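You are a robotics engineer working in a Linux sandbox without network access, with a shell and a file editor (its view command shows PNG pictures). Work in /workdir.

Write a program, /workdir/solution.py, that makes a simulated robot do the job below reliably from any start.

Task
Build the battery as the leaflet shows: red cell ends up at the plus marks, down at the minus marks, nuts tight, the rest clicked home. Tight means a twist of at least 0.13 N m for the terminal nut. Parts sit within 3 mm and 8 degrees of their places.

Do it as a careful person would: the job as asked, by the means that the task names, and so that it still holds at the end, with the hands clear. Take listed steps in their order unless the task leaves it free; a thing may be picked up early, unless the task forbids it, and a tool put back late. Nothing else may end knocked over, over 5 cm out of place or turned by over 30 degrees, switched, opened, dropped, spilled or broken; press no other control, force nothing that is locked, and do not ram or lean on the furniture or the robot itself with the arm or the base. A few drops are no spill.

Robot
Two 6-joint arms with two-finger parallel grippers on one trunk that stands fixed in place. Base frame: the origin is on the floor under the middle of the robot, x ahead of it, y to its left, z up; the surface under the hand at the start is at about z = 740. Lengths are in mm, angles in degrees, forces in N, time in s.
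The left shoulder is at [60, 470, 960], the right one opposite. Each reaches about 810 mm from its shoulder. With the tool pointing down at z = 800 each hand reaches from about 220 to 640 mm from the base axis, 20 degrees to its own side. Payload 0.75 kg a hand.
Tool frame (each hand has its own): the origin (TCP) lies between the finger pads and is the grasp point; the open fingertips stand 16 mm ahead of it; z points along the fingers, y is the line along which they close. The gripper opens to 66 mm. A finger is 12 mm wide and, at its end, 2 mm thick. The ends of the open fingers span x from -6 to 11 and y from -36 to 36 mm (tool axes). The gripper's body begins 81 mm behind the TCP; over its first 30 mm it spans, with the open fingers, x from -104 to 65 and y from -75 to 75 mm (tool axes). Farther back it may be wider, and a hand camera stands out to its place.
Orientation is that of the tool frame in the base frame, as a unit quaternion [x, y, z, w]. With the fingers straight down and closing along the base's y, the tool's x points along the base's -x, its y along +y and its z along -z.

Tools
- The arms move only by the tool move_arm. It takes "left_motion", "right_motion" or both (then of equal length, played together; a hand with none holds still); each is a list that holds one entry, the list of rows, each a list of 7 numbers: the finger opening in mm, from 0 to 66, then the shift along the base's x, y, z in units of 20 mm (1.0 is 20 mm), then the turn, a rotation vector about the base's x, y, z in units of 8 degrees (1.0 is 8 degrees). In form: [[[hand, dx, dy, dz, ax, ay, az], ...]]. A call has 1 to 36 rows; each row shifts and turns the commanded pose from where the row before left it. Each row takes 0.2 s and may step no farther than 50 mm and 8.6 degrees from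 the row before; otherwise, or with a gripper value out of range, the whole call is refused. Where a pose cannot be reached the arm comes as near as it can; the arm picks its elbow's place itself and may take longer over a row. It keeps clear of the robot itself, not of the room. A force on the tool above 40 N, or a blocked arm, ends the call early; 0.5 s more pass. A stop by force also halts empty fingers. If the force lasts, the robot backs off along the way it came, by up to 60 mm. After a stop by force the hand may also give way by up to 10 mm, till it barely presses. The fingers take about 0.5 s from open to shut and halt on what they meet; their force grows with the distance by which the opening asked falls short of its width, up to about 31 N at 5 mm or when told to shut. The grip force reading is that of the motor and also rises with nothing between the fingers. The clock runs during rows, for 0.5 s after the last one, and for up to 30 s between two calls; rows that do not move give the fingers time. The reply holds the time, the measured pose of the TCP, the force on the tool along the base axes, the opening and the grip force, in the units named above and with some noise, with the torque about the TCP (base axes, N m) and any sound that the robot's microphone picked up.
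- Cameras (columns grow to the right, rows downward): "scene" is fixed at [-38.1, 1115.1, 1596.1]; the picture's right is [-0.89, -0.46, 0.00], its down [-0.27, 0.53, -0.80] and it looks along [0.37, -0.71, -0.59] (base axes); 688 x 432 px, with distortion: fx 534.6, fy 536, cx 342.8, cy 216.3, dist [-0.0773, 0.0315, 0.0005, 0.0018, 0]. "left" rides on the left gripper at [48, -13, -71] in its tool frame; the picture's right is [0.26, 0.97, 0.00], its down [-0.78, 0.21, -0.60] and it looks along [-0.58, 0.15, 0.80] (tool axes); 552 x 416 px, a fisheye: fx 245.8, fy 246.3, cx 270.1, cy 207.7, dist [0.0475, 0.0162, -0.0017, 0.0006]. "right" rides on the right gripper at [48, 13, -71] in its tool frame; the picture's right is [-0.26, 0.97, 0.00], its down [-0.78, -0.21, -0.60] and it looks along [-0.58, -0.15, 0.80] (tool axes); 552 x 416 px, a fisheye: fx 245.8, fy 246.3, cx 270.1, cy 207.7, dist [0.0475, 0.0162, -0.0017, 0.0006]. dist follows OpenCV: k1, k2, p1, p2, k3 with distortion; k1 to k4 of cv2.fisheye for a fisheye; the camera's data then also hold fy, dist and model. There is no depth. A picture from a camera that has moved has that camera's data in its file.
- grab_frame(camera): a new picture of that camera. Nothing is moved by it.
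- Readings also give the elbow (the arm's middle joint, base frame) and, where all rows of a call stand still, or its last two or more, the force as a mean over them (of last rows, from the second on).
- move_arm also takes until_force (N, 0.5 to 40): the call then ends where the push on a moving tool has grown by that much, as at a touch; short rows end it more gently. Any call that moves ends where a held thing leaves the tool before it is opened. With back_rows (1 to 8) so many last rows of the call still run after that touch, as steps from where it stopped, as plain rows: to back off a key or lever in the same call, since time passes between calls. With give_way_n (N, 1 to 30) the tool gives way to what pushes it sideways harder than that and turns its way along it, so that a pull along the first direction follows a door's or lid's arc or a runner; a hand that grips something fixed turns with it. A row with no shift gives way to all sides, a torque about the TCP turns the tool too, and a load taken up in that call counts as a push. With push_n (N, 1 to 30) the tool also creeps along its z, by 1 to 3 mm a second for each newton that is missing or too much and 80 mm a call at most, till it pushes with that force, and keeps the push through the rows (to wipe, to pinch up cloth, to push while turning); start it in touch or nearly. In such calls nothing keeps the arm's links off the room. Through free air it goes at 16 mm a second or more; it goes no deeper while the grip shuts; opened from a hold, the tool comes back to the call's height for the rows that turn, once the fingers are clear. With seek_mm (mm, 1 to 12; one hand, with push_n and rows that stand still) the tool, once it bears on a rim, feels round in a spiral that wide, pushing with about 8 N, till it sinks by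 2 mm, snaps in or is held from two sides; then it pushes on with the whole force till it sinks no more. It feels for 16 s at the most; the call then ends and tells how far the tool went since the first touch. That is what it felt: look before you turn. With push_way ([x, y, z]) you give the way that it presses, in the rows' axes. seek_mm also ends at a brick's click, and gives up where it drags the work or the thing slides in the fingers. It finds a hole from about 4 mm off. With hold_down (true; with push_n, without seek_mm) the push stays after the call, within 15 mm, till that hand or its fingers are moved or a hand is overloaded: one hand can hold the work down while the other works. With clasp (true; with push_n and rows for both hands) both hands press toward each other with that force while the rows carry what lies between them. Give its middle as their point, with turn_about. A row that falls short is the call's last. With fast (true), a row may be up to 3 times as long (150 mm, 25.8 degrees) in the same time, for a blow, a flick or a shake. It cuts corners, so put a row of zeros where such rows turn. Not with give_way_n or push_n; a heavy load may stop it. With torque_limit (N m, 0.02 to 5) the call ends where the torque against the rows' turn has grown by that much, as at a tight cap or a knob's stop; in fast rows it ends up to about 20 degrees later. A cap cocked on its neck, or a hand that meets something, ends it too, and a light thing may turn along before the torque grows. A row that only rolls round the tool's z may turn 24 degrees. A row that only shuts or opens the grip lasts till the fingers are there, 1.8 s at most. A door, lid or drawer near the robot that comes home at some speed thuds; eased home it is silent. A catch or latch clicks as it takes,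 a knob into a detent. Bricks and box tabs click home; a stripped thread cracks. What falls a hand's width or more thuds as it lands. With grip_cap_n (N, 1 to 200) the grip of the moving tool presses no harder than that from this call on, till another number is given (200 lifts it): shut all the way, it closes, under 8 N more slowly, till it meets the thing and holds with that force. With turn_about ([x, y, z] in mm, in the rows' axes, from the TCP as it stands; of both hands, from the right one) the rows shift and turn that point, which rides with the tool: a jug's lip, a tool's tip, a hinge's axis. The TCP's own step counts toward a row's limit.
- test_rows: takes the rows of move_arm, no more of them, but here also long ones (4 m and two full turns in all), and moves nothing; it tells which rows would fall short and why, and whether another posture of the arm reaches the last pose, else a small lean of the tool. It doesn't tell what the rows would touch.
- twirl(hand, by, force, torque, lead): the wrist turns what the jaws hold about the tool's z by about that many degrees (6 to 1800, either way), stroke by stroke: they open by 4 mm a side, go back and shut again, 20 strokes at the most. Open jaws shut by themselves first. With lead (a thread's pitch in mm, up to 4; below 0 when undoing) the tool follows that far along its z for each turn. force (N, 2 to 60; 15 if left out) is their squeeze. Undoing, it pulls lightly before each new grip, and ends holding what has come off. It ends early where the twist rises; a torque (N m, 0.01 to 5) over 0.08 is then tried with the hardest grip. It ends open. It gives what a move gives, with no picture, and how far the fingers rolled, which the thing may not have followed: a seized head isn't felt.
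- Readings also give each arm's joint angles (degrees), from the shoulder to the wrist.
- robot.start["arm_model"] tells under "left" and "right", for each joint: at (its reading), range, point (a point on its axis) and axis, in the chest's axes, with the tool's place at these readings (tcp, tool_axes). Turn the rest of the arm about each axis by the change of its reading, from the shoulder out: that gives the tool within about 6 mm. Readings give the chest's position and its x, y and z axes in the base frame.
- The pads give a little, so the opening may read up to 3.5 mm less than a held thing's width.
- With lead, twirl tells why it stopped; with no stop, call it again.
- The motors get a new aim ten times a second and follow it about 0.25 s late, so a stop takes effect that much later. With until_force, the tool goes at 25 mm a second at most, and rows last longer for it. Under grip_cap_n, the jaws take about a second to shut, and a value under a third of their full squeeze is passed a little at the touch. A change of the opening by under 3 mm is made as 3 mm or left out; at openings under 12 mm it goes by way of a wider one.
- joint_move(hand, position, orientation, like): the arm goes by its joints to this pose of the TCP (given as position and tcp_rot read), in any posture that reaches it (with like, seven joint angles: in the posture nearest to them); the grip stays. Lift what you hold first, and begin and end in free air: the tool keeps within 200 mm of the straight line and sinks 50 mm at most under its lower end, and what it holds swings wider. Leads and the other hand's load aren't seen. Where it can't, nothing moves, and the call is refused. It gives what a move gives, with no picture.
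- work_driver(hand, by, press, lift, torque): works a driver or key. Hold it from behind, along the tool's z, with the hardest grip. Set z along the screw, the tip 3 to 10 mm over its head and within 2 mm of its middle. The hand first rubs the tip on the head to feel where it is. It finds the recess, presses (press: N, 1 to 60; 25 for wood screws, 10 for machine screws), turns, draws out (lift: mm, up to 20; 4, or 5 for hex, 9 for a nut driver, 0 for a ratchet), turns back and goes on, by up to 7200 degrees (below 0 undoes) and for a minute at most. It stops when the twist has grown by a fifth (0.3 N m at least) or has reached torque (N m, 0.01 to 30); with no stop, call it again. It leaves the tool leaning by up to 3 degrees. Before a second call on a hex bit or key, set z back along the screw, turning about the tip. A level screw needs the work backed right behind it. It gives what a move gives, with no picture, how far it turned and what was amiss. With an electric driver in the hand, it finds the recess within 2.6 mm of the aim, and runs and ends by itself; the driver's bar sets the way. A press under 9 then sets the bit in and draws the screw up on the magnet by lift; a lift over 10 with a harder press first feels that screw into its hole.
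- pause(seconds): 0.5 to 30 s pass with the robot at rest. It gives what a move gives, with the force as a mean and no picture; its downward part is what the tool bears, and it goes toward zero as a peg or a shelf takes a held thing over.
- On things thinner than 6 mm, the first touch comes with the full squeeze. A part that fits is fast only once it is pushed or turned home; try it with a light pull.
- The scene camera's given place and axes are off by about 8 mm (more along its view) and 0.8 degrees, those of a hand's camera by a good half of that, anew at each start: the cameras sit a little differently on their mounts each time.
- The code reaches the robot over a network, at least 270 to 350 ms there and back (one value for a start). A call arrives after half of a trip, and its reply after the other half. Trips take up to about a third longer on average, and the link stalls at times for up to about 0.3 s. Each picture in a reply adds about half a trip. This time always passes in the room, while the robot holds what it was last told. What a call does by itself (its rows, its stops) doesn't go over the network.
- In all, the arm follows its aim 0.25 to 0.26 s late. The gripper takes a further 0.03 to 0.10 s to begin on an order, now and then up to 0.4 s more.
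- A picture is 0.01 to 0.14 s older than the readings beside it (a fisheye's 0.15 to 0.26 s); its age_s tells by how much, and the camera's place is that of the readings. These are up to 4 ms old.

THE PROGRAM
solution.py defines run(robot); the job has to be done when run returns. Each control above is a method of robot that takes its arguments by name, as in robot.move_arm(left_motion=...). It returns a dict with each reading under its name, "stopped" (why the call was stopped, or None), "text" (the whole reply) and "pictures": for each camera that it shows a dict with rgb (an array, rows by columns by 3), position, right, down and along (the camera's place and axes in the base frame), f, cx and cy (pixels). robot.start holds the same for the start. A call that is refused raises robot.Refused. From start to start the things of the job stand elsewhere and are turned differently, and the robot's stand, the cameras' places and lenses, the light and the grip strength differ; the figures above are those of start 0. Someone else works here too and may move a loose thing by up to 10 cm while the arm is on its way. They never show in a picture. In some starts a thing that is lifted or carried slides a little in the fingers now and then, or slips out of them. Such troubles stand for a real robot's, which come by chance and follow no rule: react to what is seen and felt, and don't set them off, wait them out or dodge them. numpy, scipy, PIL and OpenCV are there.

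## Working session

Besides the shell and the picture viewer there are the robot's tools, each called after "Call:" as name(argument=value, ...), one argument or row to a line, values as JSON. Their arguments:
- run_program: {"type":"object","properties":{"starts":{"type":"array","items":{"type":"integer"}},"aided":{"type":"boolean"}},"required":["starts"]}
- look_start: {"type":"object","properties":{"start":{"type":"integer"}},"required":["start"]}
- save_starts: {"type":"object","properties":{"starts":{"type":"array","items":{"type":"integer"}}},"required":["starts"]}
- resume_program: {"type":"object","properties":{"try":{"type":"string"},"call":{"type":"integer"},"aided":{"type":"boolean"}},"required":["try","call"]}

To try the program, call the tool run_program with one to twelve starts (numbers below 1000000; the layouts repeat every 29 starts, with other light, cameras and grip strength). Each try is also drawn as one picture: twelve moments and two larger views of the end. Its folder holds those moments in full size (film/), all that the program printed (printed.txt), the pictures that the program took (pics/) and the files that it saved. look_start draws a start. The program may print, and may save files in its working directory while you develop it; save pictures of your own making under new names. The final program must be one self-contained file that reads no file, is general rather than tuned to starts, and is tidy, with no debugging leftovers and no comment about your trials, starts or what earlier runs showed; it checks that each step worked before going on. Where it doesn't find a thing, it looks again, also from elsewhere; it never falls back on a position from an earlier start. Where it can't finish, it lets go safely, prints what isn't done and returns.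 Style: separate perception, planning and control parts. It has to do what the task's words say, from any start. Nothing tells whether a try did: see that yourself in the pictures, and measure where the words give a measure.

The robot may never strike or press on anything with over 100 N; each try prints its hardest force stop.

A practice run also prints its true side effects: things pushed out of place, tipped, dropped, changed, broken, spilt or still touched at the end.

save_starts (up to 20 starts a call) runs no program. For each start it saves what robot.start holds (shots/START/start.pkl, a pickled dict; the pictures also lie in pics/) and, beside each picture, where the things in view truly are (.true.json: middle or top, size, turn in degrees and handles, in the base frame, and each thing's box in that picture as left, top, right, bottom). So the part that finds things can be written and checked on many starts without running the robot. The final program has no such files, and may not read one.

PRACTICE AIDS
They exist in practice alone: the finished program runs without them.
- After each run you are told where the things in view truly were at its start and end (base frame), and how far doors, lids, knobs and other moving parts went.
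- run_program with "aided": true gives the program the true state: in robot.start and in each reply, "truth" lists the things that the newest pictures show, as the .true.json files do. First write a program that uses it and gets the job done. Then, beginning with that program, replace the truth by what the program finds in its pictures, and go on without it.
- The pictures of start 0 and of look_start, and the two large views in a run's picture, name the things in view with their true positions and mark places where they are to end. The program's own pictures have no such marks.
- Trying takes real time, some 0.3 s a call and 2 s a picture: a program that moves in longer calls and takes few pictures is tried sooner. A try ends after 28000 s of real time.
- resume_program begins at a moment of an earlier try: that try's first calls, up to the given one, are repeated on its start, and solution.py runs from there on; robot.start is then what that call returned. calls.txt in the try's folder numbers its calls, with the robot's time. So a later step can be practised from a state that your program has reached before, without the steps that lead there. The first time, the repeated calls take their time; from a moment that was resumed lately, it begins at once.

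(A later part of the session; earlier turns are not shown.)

```bash
cd /workdir; cat src/70_skills.py; cat src/77_screwing.py
```

```text
# ======================================================================================
# CONTROL 2: going, looking, taking and putting down
# ======================================================================================

SURVEY = ((300, 470, 0), (300, 260, 0), (300, 40, 0), (520, 40, 25), (560, 250, 15), (560, 470, 10))
HOVER = 30.0
SEATED = 2.5


class Hands:
    """Both arms together with what is known of the scene."""

    def __init__(self, robot):
        self.rig, self.scene = Rig(robot), Scene()
        self.arms, self.failed = self.rig.arms, []
        self.housing_known, self.table_known, self.bumped = False, False, False

    def known_solids(self):
        return (self.scene.assembly_solids() if self.housing_known else []) + self.scene.laid_solids()

    def holder(self):
        return next((arm for arm in self.arms.values() if arm.load), None)

    def room(self, own=()):
        own = [*own, footprint(self.scene.housing, 0)] if self.housing_known else own
        return Room(self.scene.table, self.known_solids(), own, self.failed)

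    # ---- going

    def check_load(self, arm):
        if arm.load and arm.width < arm.load.width - 4:
            kind, arm.load, self.table_known = arm.load.kind, None, False
            raise Trouble(f"the {kind.name} slipped out of the {arm.side} hand")

    def move(self, arm, path, free=True):
        done = arm.follow(path, free)
        self.check_load(arm)
        if not done:
            raise Trouble(f"the {arm.side} hand was stopped")

    def rise(self, arm):
        """Goes straight up to the safe height, gently at first."""
        top = raised(arm.side, arm.tool, arm.outline)
        height = top[2, 3] - arm.tool[2, 3]
        if height > 4:
            path = arm.line_to(shifted(arm.tool, min(height, 35) * EZ), 12)
            self.move(arm, path if height < 35 else path[:-2] + straight_path(arm.side, path[-3], top, 30))
        if arm.adrift:
            arm.sync()

    def travel(self, arm, target, opening=None, alone=True):
        if alone:
            self.park(self.arms[OTHER[arm.side]])
        self.rise(arm)
        if opening is not None:
            arm.opening = opening
        self.move(arm, plan_route(arm.side, arm.joints, target, arm.outline))

    def park(self, arm):
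        if not arm.parked:
            self.travel(arm, pose([330, 400 * SIGN[arm.side], 975], DOWN), alone=False)
            arm.parked = True

    # ---- looking

    def look(self, arm):
        """A picture that is also kept for the map of the table."""
        view = arm.look()
        self.scene.table.glances.append(Glance(view, self.known_solids() + arm.load_solids()))
        return view

    def look_at(self, arm, target, before=(), distance=185.0):
        stance = plan_view(arm.side, arm.mount, arm.joints, target, arm.outline, self.known_solids(), before, distance)
        if stance.cost == math.inf:
            raise Trouble("a place is beyond the camera's reach")
        self.travel(arm, stance.tool, None if arm.load else OPEN)
        return self.look(arm)

    def nearest_arm(self, point):
        return min(self.arms.values(), key=lambda arm: norm(point - SHOULDER[arm.side]) + 25 * arm.parked)

    def survey(self, arm, twist=0):
        """Looks all over this arm's side of the table."""
        for x, y, lean in SURVEY:
            at = np.array([x, y * SIGN[arm.side], 985.0])
            roll = wrap(twist + (150 * SIGN[arm.side] if x > 400 else 0), 330)
            rot = turn(EZ * heading(at - SHOULDER[arm.side])) @ turn(-EY * lean) @ DOWN @ turn(EZ * roll)
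            self.travel(arm, pose(at, rot), None if arm.load else OPEN)
            self.look(arm)

    def learn_from(self, arm, fit):
        """Takes in a sighting of the housing; returns the housing's pose as this arm sees it now."""
        calibration, seen = self.scene.calibration, inverse(arm.tool) @ fit.pose
        off = offset_of(fit.pose, calibration.housing)
        if norm(off[:2]) > 2.5 + 2.5 * math.sqrt(calibration.doubt(arm.side)[0]):
            calibration.loosen(30)
        calibration.update(arm.side, arm.motors, seen, fit.covariance)
        trace("housing", arm.side, "%.2f" % fit.support, fit.found, off, "H", calibration.state[12:], "off", calibration.offsets(arm.side))
        for each in self.arms.values():
            each.offsets = calibration.offsets(each.side)
        for view in (glance.view for glance in self.scene.table.glances):
            view.eye = forward(view.side, view.motors + calibration.offsets(view.side)) @ self.arms[view.side].mount
        return arm.tool @ seen

    def see_housing(self, arm, view, others=()):
        """The housing's pose in a view, searched for ever more widely; None if it does not show."""
        for reach, swing in ((0, 0), (30, 8), (110, 32)):
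            fit = self.scene.fit_housing(view, reach, swing, arm.load_solids() + list(others))
            if fit.good(0.5, 50):
                return self.learn_from(arm, fit)
            trace("no housing", reach, fit.support, fit.found)
        return None

    def calibrate(self, arm, count):
        """Looks at the housing from several sides; tells how often it showed."""
        eyes, seen = [], 0
        for _ in range(count):
            try:
                view = self.look_at(arm, carry(self.scene.housing, DECK * EZ), eyes, 200)
            except Trouble:
                break
            eyes.append(view.eye)
            seen += self.see_housing(arm, view) is not None
        return seen

    def locate(self, kind, spot):
        """A part near a spot, fitted in two close views; None if there is none."""
        arm = self.nearest_arm(spot)
        view = self.look_at(arm, np.array([*spot[:2], TABLE + kind.middle[2]]))
        blobs = [at for mark in kind.marks for _, at, _ in self.scene.table.glances[-1].spots(mark)]
        near = sorted((at for at in blobs if norm((at - spot)[:2]) < 20 + 0.6 * kind.radius), key=lambda at: norm(at - spot))
        fit = best_fit(find_part(view, kind, at) for at in near[:2] or [spot])
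        trace_fit("look", kind, fit, view)
        if not fit.good(0.45):
            return None
        view = self.look_at(arm, carry(fit.pose, kind.middle), [view.eye])
        fit = max(refit(view, kind, fit), find_part(view, kind, carry(fit.pose, kind.middle), 6), key=lambda f: f.good())
        trace_fit("again", kind, fit, view)
        fit.pose = shifted(fit.pose, max(TABLE - kind.bottom(levelled(kind, fit)), 0) * EZ)
        return fit if fit.good() else None

    def locate_askew(self, seat):
        """A part that is on or near its seat, fitted in two close views; None if there is none."""
        frame = self.scene.housing @ seat.pose
        spot, eyes, fit = carry(frame, seat.kind.middle), [], None
        for _ in range(3):
            view = self.look_at(self.nearest_arm(spot), spot, eyes)
            view.blinds += self.known_solids()
            eyes.append(view.eye)
            if fit and fit.good(0.5):
                fit = refit(view, seat.kind, fit)
                trace_fit("again", seat.kind, fit, view, None, offset_of(fit.pose, frame))
                if fit.good():
                    return fit
            fit = find_askew(view, seat, self.scene.housing)
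            trace_fit("askew", seat.kind, fit, view, None, offset_of(fit.pose, frame))
        return None

    def feel_load(self, arm, view, others=()):
        """Measures how the part lies in the hand."""
        fit = fit_in_hand(view, arm.tool, arm.load, others)
        trace_fit("held", arm.load.kind, fit, view, arm, offset_of(fit.pose, arm.load.pose))
        if fit.good(0.6):
            arm.load = arm.load._replace(pose=fit.pose)
        return fit.good(0.6)

    def check_hold(self, arm):
        """Has a first look at a part that has just been taken."""
        view = self.look(arm)
        if arm.load.kind is NUT:
            arm.load = nut_way_up(view, arm.tool, arm.load)
        self.feel_load(arm, view)

    # ---- taking and putting down

    def close_on(self, arm, kind, frame, hold):
        """Shuts the fingers on a part, which they then centre and square between them."""
        width = arm.grip(0)
        trace("grip", width, hold.width, offset_of(arm.tool, frame @ hold.tool))
        if not hold.width - 4 < width < 1.05 * hold.width + 2.5:
            arm.grip(hold.width + 12)
            raise Trouble(f"the fingers missed the {kind.name}")
        off = offset_of(frame @ hold.tool, arm.tool) * [1, 0, 1, 0, 1, 0]
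        arm.load = Load(kind, nudge(off) @ inverse(hold.tool), width)

    def descend(self, arm, target, within=3.5):
        """Goes down to a pose among things; tells whether nothing held the hand up."""
        for beyond in (0, 2):
            self.move(arm, arm.line_to(shifted(target, -beyond * EZ), 10), False)
            if arm.tool[2, 3] < target[2, 3] + 2:
                break
        return arm.tool[2, 3] < target[2, 3] + within

    def come_over(self, arm, kind, fit, tool, opening):
        """Brings the fingers close over a pose that was planned for a part; returns the part's pose and that one anew."""
        before = levelled(kind, fit)
        self.travel(arm, shifted(tool, HOVER * EZ), opening)
        view = self.look(arm)
        view.blinds += self.known_solids()
        fit = refit(view, kind, fit)
        trace_fit("hover", kind, fit, view)
        if not fit.good(0.5) or norm(carry(fit.pose, kind.middle) - carry(before, kind.middle)) > 9:
            self.table_known = False
            raise Trouble(f"the {kind.name} is no longer where it was")
        frame = levelled(kind, fit)
        target = frame @ inverse(before) @ tool
        floor = np.clip(kind.bottom(frame), TABLE - 3, TABLE + 5)
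        target[2, 3] += max(floor + 0.5 - carry(target, hand_points(round(opening)))[:, 2].min(), 0)
        arm.settle(shifted(target, 18 * EZ), 1.2)
        return frame, target

    def take(self, kind, fit, stance):
        """Takes a part from the table and lifts it."""
        arm, planned = self.arms[stance.side], levelled(kind, fit)
        twin = min(kind.twins, key=lambda twin: norm(gap(planned @ twin @ stance.hold.tool, stance.tool)[1]))
        self.failed.append(stance.tool)
        frame, target = self.come_over(arm, kind, fit, stance.tool, stance.opening)
        if not self.descend(arm, target):
            raise Trouble(f"something is in the way at the {kind.name}")
        self.close_on(arm, kind, frame, stance.hold._replace(tool=twin @ stance.hold.tool))
        self.failed.pop()
        self.forget(kind, frame)
        self.rise(arm)
        self.check_hold(arm)

    def forget(self, kind, frame, blobs=True):
        """A part leaves this place."""
        if blobs:
            self.scene.table.forget(kind, carry(frame, kind.middle), 4)
        self.scene.laid = [(other, at) for other, at in self.scene.laid if norm(gap(at, frame)[0]) > 15]

    def push(self, kind, fit, push):
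        """Slides a part with the shut fingertips."""
        arm = self.arms[push.side]
        self.failed.append(push.tools[0])
        frame, start = self.come_over(arm, kind, fit, push.tools[0], 0)
        down = self.descend(arm, start, 1.5)
        trace("hooked", gap(start, arm.tool)[0], arm.force)
        if not down and kind is not SPACER:
            raise Trouble(f"something is in the way at the {kind.name}")
        path = [arm.joints] * 2
        for tool in push.tools[1:]:
            path += straight_path(arm.side, path[-1], start @ inverse(push.tools[0]) @ tool)
        arm.follow(path, False, 2, (0 if down else -4) * EZ)
        trace("pushed", gap(start, arm.tool)[0], arm.force)
        self.rise(arm)
        self.forget(kind, frame)

    def let_go(self, arm, opening):
        arm.grip(opening)
        arm.load = None

    def put_down(self, arm, tool):
        """Sets the load on the table, at this pose of the tool."""
        self.travel(arm, shifted(tool, 20 * EZ))
        kind, frame = arm.load.kind, tool @ arm.load.pose
        if self.feel_load(arm, arm.look()) and norm(gap(tool @ arm.load.pose, frame)[1]) < 20:
            tool = frame @ inverse(arm.load.pose)
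        tool = shifted(tool, (TABLE - carry(tool, arm.outline)[:, 2].min()) * EZ)
        if self.descend(arm, shifted(tool, -EZ), 1.5):
            self.descend(arm, shifted(tool, -4 * EZ))
        trace("down", gap(tool, arm.tool)[0], arm.force)
        if arm.tool[2, 3] > tool[2, 3] + 9 and not self.bumped:
            self.bumped, self.table_known = True, False
            raise Trouble(f"something lies under the {kind.name}")
        frame, self.bumped = arm.tool @ arm.load.pose, False
        arm.bear(0, rows=1)
        self.let_go(arm, arm.load.width + 11)
        if kind is HOUSING:
            self.scene.calibration.put_housing(frame, 5)
            self.housing_known = True
        else:
            self.scene.laid.append((kind, frame))
        self.rise(arm)

    def put_down_anywhere(self, arm):
        """Lowers the load from the parking place until it touches something, and lets go."""
        self.park(arm)
        height = carry(arm.tool, arm.outline)[:, 2].min() - TABLE
        arm.follow(arm.line_to(shifted(arm.tool, -height * EZ), 10), False, until_force=20)
        self.let_go(arm, OPEN)
        self.rise(arm)

    def pass_over(self, giver, passing):
        """The other hand takes the load over in the air."""
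        taker, kind, hold = self.arms[OTHER[giver.side]], giver.load.kind, passing.hold
        self.travel(giver, passing.frame @ inverse(giver.load.pose))
        self.feel_load(giver, giver.look())
        frame = giver.tool @ giver.load.pose
        self.travel(taker, frame @ hold.tool @ pose(-70 * EZ), hold.width + 14, alone=False)
        try:
            self.take_over(taker, giver, kind, frame, hold)
            self.let_go(giver, giver.load.width + 14)
        finally:
            empty = giver if taker.load else taker
            self.move(empty, empty.line_to(empty.tool @ pose(-70 * EZ), 20))
            self.park(empty)
        self.check_load(taker)
        self.check_hold(taker)

    def take_over(self, taker, giver, kind, frame, hold):
        for back in (40, 22):
            taker.settle(frame @ hold.tool @ pose(-back * EZ), 1.0, way=taker.tool[:3, 2])
            self.check_load(giver)
            view = taker.look()
            view.blinds += placed(finger_solids(giver.width) + HAND_BODY, giver.tool)
            fit = fit_offered(view, kind, frame, taker.tool)
            trace_fit("offered", kind, fit, view, None, offset_of(fit.pose, frame))
            frame = fit.pose if fit.good(0.6) else frame
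        taker.settle(frame @ hold.tool @ pose(-18 * EZ), 1.0, way=taker.tool[:3, 2])
        self.move(taker, taker.line_to(frame @ hold.tool, 10), False)
        self.close_on(taker, kind, frame, hold)

    # ---- parts in the housing

    def inspect(self, arm, seat):
        """How high above its seat a part stands, by up to three views; None if it is not there."""
        frame, eyes, heights = self.scene.housing @ seat.pose, [], []
        for _ in range(3):
            near = norm(gap(arm.tool, frame)[0]) < 170 and not eyes
            view = self.look(arm) if near else self.look_at(arm, carry(frame, seat.kind.middle), eyes, 165)
            eyes.append(view.eye)
            housing = self.see_housing(arm, view, placed(seat.kind.solids, frame))
            if housing is None and seat.kind is COVER:
                housing = self.scene.housing
            if housing is not None:
                fit = self.scene.fit_in_seat(view, seat, housing)
                trace_fit("seated", seat.kind, fit, view, None, offset_of(fit.pose, housing @ seat.pose))
                if fit.good(0.4, 8):
                    heights.append(gap(housing @ seat.pose, fit.pose)[0][2])
                    if abs(heights[-1]) < SEATED - 0.7:
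                        break
        return min(heights, key=abs, default=None)

    def press(self, seat, height, forces):
        """Presses on the top of a part in its seat, ever harder until it clicks; returns the arm that did."""
        corners = carry(seat.pose, seat.kind.corners)
        top = np.array([*seat.pose[:2, 3] + [0, 5.2 * (seat.kind is DISC)], corners[:, 2].max() + height])
        stance = plan_touch(carry(self.scene.housing, top + 4 * EZ), self.room())
        if stance.cost == math.inf:
            raise Trouble(f"the {seat.name} is out of reach")
        arm = self.arms[stance.side]
        self.travel(arm, shifted(stance.tool, HOVER * EZ), OPEN)
        housing = self.see_housing(arm, arm.look(), placed(seat.kind.solids, self.scene.housing @ seat.pose))
        target = tips_at(carry(self.scene.housing if housing is None else housing, top), stance.tool[:3, :3])
        arm.grip(0)
        arm.settle(shifted(target, 5 * EZ), 0.7)
        self.descend(arm, shifted(target, (-2 - 6 * (seat.kind is SPACER)) * EZ))
        for force in forces:
            if not (self.rig.clicked or arm.adrift):
                arm.bear(force, rows=3)
                trace("press", force, carry(arm.tool, TIP) - carry(target, TIP), arm.force)
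        arm.bear(0, rows=2)
        self.rise(arm)
        arm.grip(OPEN)
        return arm


# ======================================================================================
# CONTROL 4: screwing a nut down
# ======================================================================================

NUT_START, NUT_LEAD, STROKE, MOST_STROKES = 5.0, 0.8, 140.0, 16
NUT_OPENING = 38.0
TIGHT_READING = 0.3  # N m, of which about 0.1 are the wrist's own friction


class Screwing:
    """Turns the nut that a hand has set on its stud, stroke by stroke, until it is tight."""

    def __init__(self, hands, seat, arm, housing):
        self.hands, self.scene, self.seat, self.arm, self.housing = hands, hands.scene, seat, arm, housing
        self.point = np.array([*arm.load.pose[:2, 3], TIP[2]]) if arm.load else TIP
        self.upright = turn_onto(self.arm.tool[:3, 2], -EZ) @ self.arm.tool[:3, :3] @ turn(-EZ * self.arm.joints[5])
        self.turned = 0.0

    def tool_at(self, roll):
        rot = self.upright @ turn(EZ * roll)
        return pose(carry(self.housing, [*self.seat.pose[:2, 3], STUD_TOP]) - rot @ self.point, rot)

    def pressed_at(self, roll):
        """Joint angles with the hand rolled on, a hair lower than it is."""
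        tool = self.tool_at(roll)
        tool[2, 3] = self.arm.tool[2, 3] - 0.5
        return joints_for(self.arm.side, tool, self.arm.joints)

    def path_to(self, roll):
        q, path = self.arm.joints, []
        for between in np.linspace(q[5], roll, int(abs(roll - q[5]) / 8.3) + 2)[1:]:
            q = joints_for(self.arm.side, self.tool_at(between), q)
            path.append(q)
        return path

    def stroke(self, push):
        """Turns the nut; tells whether it began to resist."""
        before = self.arm.joints[5]
        free = self.arm.follow(self.path_to(STROKE), False, 0, -push * EZ, self.point, torque_limit=0.12)
        self.turned += self.arm.joints[5] - before
        return not free

    def tighten(self, push):
        """Turns on by small steps, pressing the housing onto the table; returns the highest twist read."""
        arm, twists = self.arm, [0.0]
        arm.bear(push, self.point, 2)
        while max(twists) < TIGHT_READING and len(twists) < 14 and sum(twist > 0.2 for twist in twists) < 6:
            arm.follow([self.pressed_at(arm.joints[5] + 5)], False, 3, -push * EZ, self.point)
            twists.append(arm.moment[2] if arm.width > 15 else 0.0)
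            trace("twist", arm.joints[5], arm.width, 100 * arm.moment[2], arm.force, carry(arm.tool, self.point)[2] - TABLE)
        arm.bear(0, self.point, 2)
        return max(twists)

    def regrip(self):
        """Opens, turns back, finds the nut and the housing again and shuts."""
        arm = self.arm
        self.hands.let_go(arm, NUT_OPENING)
        if arm.adrift:
            arm.sync()
        self.point = np.array([2.5, 0, TIP[2]])
        self.hands.move(arm, self.path_to(-STROKE))
        view = arm.look()
        nut = shifted(self.seat.pose, max(NUT_START - self.turned / 360 * NUT_LEAD, 0) * EZ)
        shape = functools.partial(self.scene.assembly_shape, also=[(NUT, nut)])
        stud = carry(self.housing, self.seat.pose[:3, 3])
        for swings in ([0], range(-45, 6, 3)):
            frames = [turned_about(self.housing, turn(EZ * swing), stud) for swing in swings]
            start = scan(view, shape, frames, grid(2, 6 * EX, 6 * EY))[1]
            fit = fit_pose([(view, shape)], start, [3, 3, 1, 0.4, 0.4, 2], reaches=(6, 3, 2))
            trace_fit("regrip", HOUSING, fit, view, None, offset_of(fit.pose, self.housing))
            if fit.good(0.5, 25):
                self.housing = fit.pose
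                break
        arm.settle(self.tool_at(-STROKE), 1.0, self.point, 0 * EZ)
        if not 15 < arm.grip(0) < 22:
            raise Trouble("the nut is not on its stud")

    def screw(self):
        push = 9
        if not self.arm.load:
            self.regrip()
        for _ in range(MOST_STROKES):
            resists = self.stroke(4 if self.arm.load else 0)
            trace("stroke", resists, self.turned, carry(self.arm.tool, self.point) - carry(self.tool_at(0), self.point), self.arm.force, 100 * self.arm.moment[2])
            self.regrip()
            if resists:
                if self.tighten(push) > (TIGHT_READING if push < 12 else TIGHT_READING - 0.05):
                    return
                push = 14
                self.regrip()
        raise Trouble("the nut does not get tight")

    def run(self):
        try:
            self.screw()
        finally:
            self.hands.let_go(self.arm, NUT_OPENING)
            self.scene.calibration.put_housing(self.housing, 4)
```

```bash
cd /workdir; cat dev/tr.py dev/ed.py dev/build.py; cat dev/x_pop.py; cat solution.py
```

```text
"""development logging around the real program"""
from lib import *
import lib, copyreg, os, traceback
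def extra(o):
    return [l for l in o['text'].split('\n') if not l.startswith(('left_','right_','chest','t:','left joints','right joints'))]
class Spy:
    def __init__(s,robot,n=0):
        s.r=robot; s.start=robot.start; s.Refused=robot.Refused; s.n=n; s.truth=robot.start.get('truth'); s.t=0; s.clicks=0
    def watch(s,truth):
        last=s.__dict__.setdefault('last',{}); job=G.get('job')
        if not job: return
        tips=[a.tool[:3,3] for a in job.arms.values()]
        for t in truth:
            c=np.array(t['centre']); old=last.setdefault(t['name'],[])
            if s.n>1 and old and min(norm(c-o) for o in old)>6 and min(norm(c-p) for p in tips)>90 and norm((c-job.scene.housing[:3,3])[:2])>(0 if 'hous' in t['name'] else 90) and s.__dict__.get('seen_'+t['name'],0)>=(8 if t['name']=='battery cell' else 2 if ('nut' in t['name'] or 'disc' in t['name']) else 1):
                print('** #%d moved'%s.n,t['name'],c,t['yaw'],t['tilt'])
            if not old or min(norm(c-o) for o in old)>6: old.append(c); s.__dict__['seen_'+t['name']]=len(old)
    def __getattr__(s,name):
        if name.startswith('__'): raise AttributeError(name)
        f=getattr(s.r,name)
        def g(**k):
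            o=f(**k); s.n+=1
            if o.get('truth'): s.truth=o['truth']; s.watch(o['truth'])
            if name=='grab_frame': s.last_pic=o['pictures']
            else:
                s.t=o.get('t',s.t); s.clicks+='snap' in o['text'] or 'click' in o['text']
                if extra(o) or o['stopped']: print('   #%d'%s.n,name,o.get('t'),[e[:110] for e in extra(o)] or o['stopped'])
            return o
        return g
G=dict(spy=None,shots=[])
NAMES=dict(housing='battery housing',cell='battery cell',spacer='cell spacer',disc='copper contact disc',nut='terminal nut',cover='battery cover',board='balance board',fuse='blade fuse',cap='socket cap')
def fmt(a):
    if isinstance(a,np.ndarray): return '['+' '.join('%.1f'%x for x in a.ravel())+']'
    if isinstance(a,(float,np.floating)): return '%.1f'%a
    return str(a)
def trace(*a): print('  #%d'%G['spy'].n,*map(fmt,a))
def true_of(kind,frame):
    T=[t for t in G['spy'].truth or [] if NAMES[kind.name] in t['name']]
    if not T: return ''
    m=carry(frame,kind.middle); t=min(T,key=lambda t:norm(m-t['centre']))
    return 'err '+fmt(m-t['centre'])+' tilt %.0f/%s'%(angle_between(frame[:3,2],EZ),t['tilt'])+('' if kind.is_round else ' yaw %.1f'%wrap(heading(frame[:3,0])-t['yaw'],180))
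def trace_fit(tag,kind,fit,view,arm=None,more=''):
    F=fit.pose if arm is None else arm.tool@fit.pose
    trace(tag,kind.name,'s%d'%(len(G['shots'])-1),'sup %.2f'%fit.support,fit.found,carry(F,kind.middle),true_of(kind,F),more)
    G['shots'][-1].setdefault('fits',[]).append((tag,kind.name,F,fit.support))
lib.trace=trace; lib.trace_fit=trace_fit
_look=Arm.look
def look(arm,*a,**k):
    v=_look(arm,*a,**k); r=G['spy']; p=dict(r.last_pic[arm.side]); p['rgb']=cv2.imencode('.jpg',p['rgb'],[1,97,cv2.IMWRITE_JPEG_SAMPLING_FACTOR,cv2.IMWRITE_JPEG_SAMPLING_FACTOR_444])[1]
    G['shots'].append(dict(tag='',side=arm.side,pic=p,tool=arm.tool,mount=arm.mount,mat=arm.mat,width=arm.width,motors=arm.motors,truth=r.truth,n=r.n,
        load=arm.load and (arm.load.kind.name,arm.load.pose),fitted=[SEATS.index(s) for s in G['job'].scene.fitted],H=G['job'].scene.housing)); return v
Arm.look=look
KINDS={k.name:k for k in (HOUSING,)+LOOSE_KINDS}
def _kind(n): return KINDS[n]
def _seat(i): return SEATS[i]
def _none(): return None
copyreg.pickle(Kind,lambda k:(_kind,(k.name,))); copyreg.pickle(Seat,lambda s:(_seat,(SEATS.index(s),))); copyreg.pickle(Spy,lambda s:(_none,()))
def checkpoint(tag=''):
    job=G['job']; rig=job.hands.rig; reply=rig.reply; rig.reply={'text':''}
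    import gzip
    with gzip.open('state_%d.pkl.gz'%G['spy'].n,'wb',1) as f: pickle.dump(job,f)
    rig.reply=reply; print('== checkpoint',G['spy'].n,tag,'t=%.0f'%G['spy'].t,'real %.0f'%(time.time()-G['t0']))
lib.checkpoint=checkpoint
def trace_trouble(t):
    tb=traceback.extract_tb(t.__traceback__); print('!! #%d'%G['spy'].n,type(t).__name__,t,'|',' '.join('%s:%d'%(f.name,f.lineno) for f in tb[1:]))
lib.trace_trouble=trace_trouble
def whole(robot,run=None,n=0):
    job=begin(robot,run,n)
    try:
        try:
            if run is None: job.build()
            else:
                if not job.scene.fitted: job.insist(job.place_housing); checkpoint('placed')
                for seat in SEATS[len(job.scene.fitted):]:
                    job.build_in(seat); checkpoint(seat.name)
        except Trouble as t: print('!! giving up',t)
        job.stand_back(); print('RESULT',len(job.scene.fitted),'clicks',G['spy'].clicks,'cpu %.0f'%time.process_time())
    except Exception: traceback.print_exc(file=sys.stdout); print('RESULT crash')
    finally: finish()
def load_state(run,n):
    import gzip
    job=pickle.load(gzip.open(_g.glob(f'/workdir/runs/{run}*/state_{n}.pkl.gz')[0]))
    job.__dict__.setdefault('used_spots',[]); job.hands.__dict__.setdefault('bumped',False); return job
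import glob as _g
def begin(robot,run=None,n=0):
    sys.stdout=open('log.txt','w',buffering=1); G['spy']=spy=Spy(robot,n); G['t0']=time.time()
    if run is None: job=Job(spy)
    else:
        job=load_state(run,n); job.hands.rig.robot=spy
    G['job']=job; return job
def finish():
    pickle.dump(G.get('moves'),open('moves.pkl','wb')); pickle.dump(G['shots'],open('shots.pkl','wb')); print('calls',G['spy'].n,'t',G['spy'].t,'real %.0f'%(time.time()-G['t0']))
def state(*names):
    G['spy'].grab_frame(camera='scene')
    for t in G['spy'].truth:
        if any(n in t['name'] for n in names): print('   truth',t['name'],t['centre'],t['yaw'],t['tilt'],t['foot_top_z'])
def overlay(run,pick,cols=4,scale=2.5,size=90):
    S=shots(run,pick); ims=[]
    for i,s in zip(pick,S):
        v=s['view']; sets=[]; c=v.size/2; sc=Scene(); sc.fitted=[SEATS[k] for k in s['fitted']]
        for tag,name,F,sup in s.get('fits',[]):
            k=KINDS[name]; shape=sc.assembly_shape if name=='housing' else k.shape
            others=placed(KINDS[s['load'][0]].solids,s['tool']@s['load'][1]) if s['load'] and name=='housing' else ()
            e=visible_edges(v,shape,F,others); sets.append((v.project(carry(F,e.points)),(255,0,255) if name!='housing' else (0,0,255)))
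            if name!='housing' or len(sets)==1: c=v.project(carry(F,k.middle))
        c=np.clip(c,size,np.maximum(v.size-size,size))
        ims.append(label(draw(v,sets,scale,(c[0]-size,c[1]-size,c[0]+size,c[1]+size)),'%d %s'%(i,[(f[0],f[1],round(f[3],2)) for f in s.get('fits',[])])))
    sheet(ims,cols)
_follow=Arm.follow
def follow(arm,path,free=True,*a,**k):
    q0=arm.joints; m0=arm.motors; c0=joints_for(arm.side,arm.aim,m0); d=_follow(arm,path,free,*a,**k)
    G.setdefault('moves',[]).append(dict(side=arm.side,free=free,done=d,n=G['spy'].n,before=m0,c0=c0,path=np.array(path[-6:])-arm.offsets,cmd=joints_for(arm.side,arm.aim,arm.motors),after=arm.motors,bias=arm.bias,strain=arm.strain,load=arm.load and arm.load.kind.name,F=arm.force))
    if G.get('verbose'):
        T=forward(arm.side,path[-1]); s,w=gap(T,arm.tool)
        trace('     mv',arm.side[0],'free' if free else 'cont',len(path),'by',gap(forward(arm.side,q0),T)[0],'res',s,w,'dq',(arm.joints-path[-1])*10,'F',arm.force,'span %.0f'%norm(wrist_of(arm.side,T)))
    return d
Arm.follow=follow
def askew(robot,run,n,call):
    """go on from a later call than the checkpoint, with the part set in"""
    job=begin(robot,run,n); G['spy'].n=call
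    try:
        for a in job.arms.values():
            a.read(robot.start); a.lose_aim(); a.parked=False; a.load=None; a.opening=min(a.width+1,66)
        job.set_in,job.tight,job.hands.rig.clicked=True,False,False
        seat=SEATS[len(job.scene.fitted)]
        job.insist(job.complete,seat); job.scene.fitted.append(seat); checkpoint(seat.name)
        job.stand_back(); print('RESULT',len(job.scene.fitted),'clicks',G['spy'].clicks)
    except Exception: traceback.print_exc(file=sys.stdout); print('RESULT crash')
    finally: finish()
def sabotage():
    """each kind of seat is taken back once"""
    done=set(); dh=Job.drive_home; pu=Fitting.push
    def drive_home(job,seat,h):
        if seat.name not in done and seat.kind is not NUT: done.add(seat.name); return False
        return dh(job,seat,h)
    def push(f):
        if f.seat.name in done: pu(f)
    Job.drive_home=drive_home; Fitting.push=push
def sub(f,a,b,n=1):
    import glob
    f=glob.glob('/workdir/src/'+f+'*')[0] if not f.startswith('/') else f
    s=open(f).read(); assert s.count(a)>=1,(f,a); assert n!=1 or s.count(a)==1,('many',f,a); open(f,'w').write(s.replace(a,b))
def fn(f,name,new):
    """replace a function or method (by its def line) with new text"""
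    import glob,re
    f=glob.glob('/workdir/src/'+f+'*')[0]; L=open(f).read().split('\n')
    i=[k for k,l in enumerate(L) if re.match(r'\s*(def|class) %s\b'%name,l)]; assert len(i)==1,(name,i); i=i[0]
    ind=len(L[i])-len(L[i].lstrip()); j=i+1
    while j<len(L) and (not L[j].strip() or len(L[j])-len(L[j].lstrip())>ind): j+=1
    while not L[j-1].strip(): j-=1
    open(f,'w').write('\n'.join(L[:i]+new.strip('\n').split('\n')+L[j:]))
"""src/*.py -> /workdir/final.py without the development lines"""
import glob,re,ast,sys
text=''.join(open(f).read().rstrip('\n')+'\n\n\n' for f in sorted(glob.glob('/workdir/src/*.py')))
L=[l for l in text.split('\n') if not re.match(r'\s*(trace|trace_fit|trace_trouble|checkpoint)\(',l)]
text=re.sub(r'\n{4,}','\n\n\n','\n'.join(L)).rstrip('\n')+'\n'
ast.parse(text); open('/workdir/final.py','w').write(text)
print(len(text.split('\n')),'lines; long:',sum(len(l)>120 for l in text.split('\n')),'; leftovers:',re.findall(r'trace|checkpoint|truth',text))
from tr import *
import tr
def go(robot,run,n,call,mode):
    job=begin(robot,run,n); hands=job.hands; G['spy'].n=call
    try:
        mv=[m for m in pickle.load(open(f'/workdir/runs/{run}/moves.pkl','rb')) if m['n']==call][-1]
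        arm=job.arms[mv['side']]; arm.read(robot.start); arm.bias=mv['bias']; arm.strain=mv['strain']; arm.aim=forward(arm.side,mv['cmd']); arm.adrift=False; arm.opening=0; arm.parked=False
        T=arm.tool; trace('lead',arm.lead(),'strain',arm.strain,'F',arm.force,'w',arm.width,'tool z',T[:3,2],'y',T[:3,1]); state('board')
        for f in mode:
            if f<0: arm.grip(arm.width+8)
            else: arm.bear(f,rows=2)
            trace('bear',f,*gap(T,arm.tool),'F',arm.force,arm.moment*10,'lead',arm.lead()*10); state('board')
        hands.rise(arm); state('board')
    except Exception: traceback.print_exc(file=sys.stdout)
    finally: finish()
import sys; sys.path.insert(0,'/workdir/dev')
import x_pop
def run(robot): x_pop.go(robot,'048_start91',979,1011,[20,15,12,9,6,3,0,-1])
```

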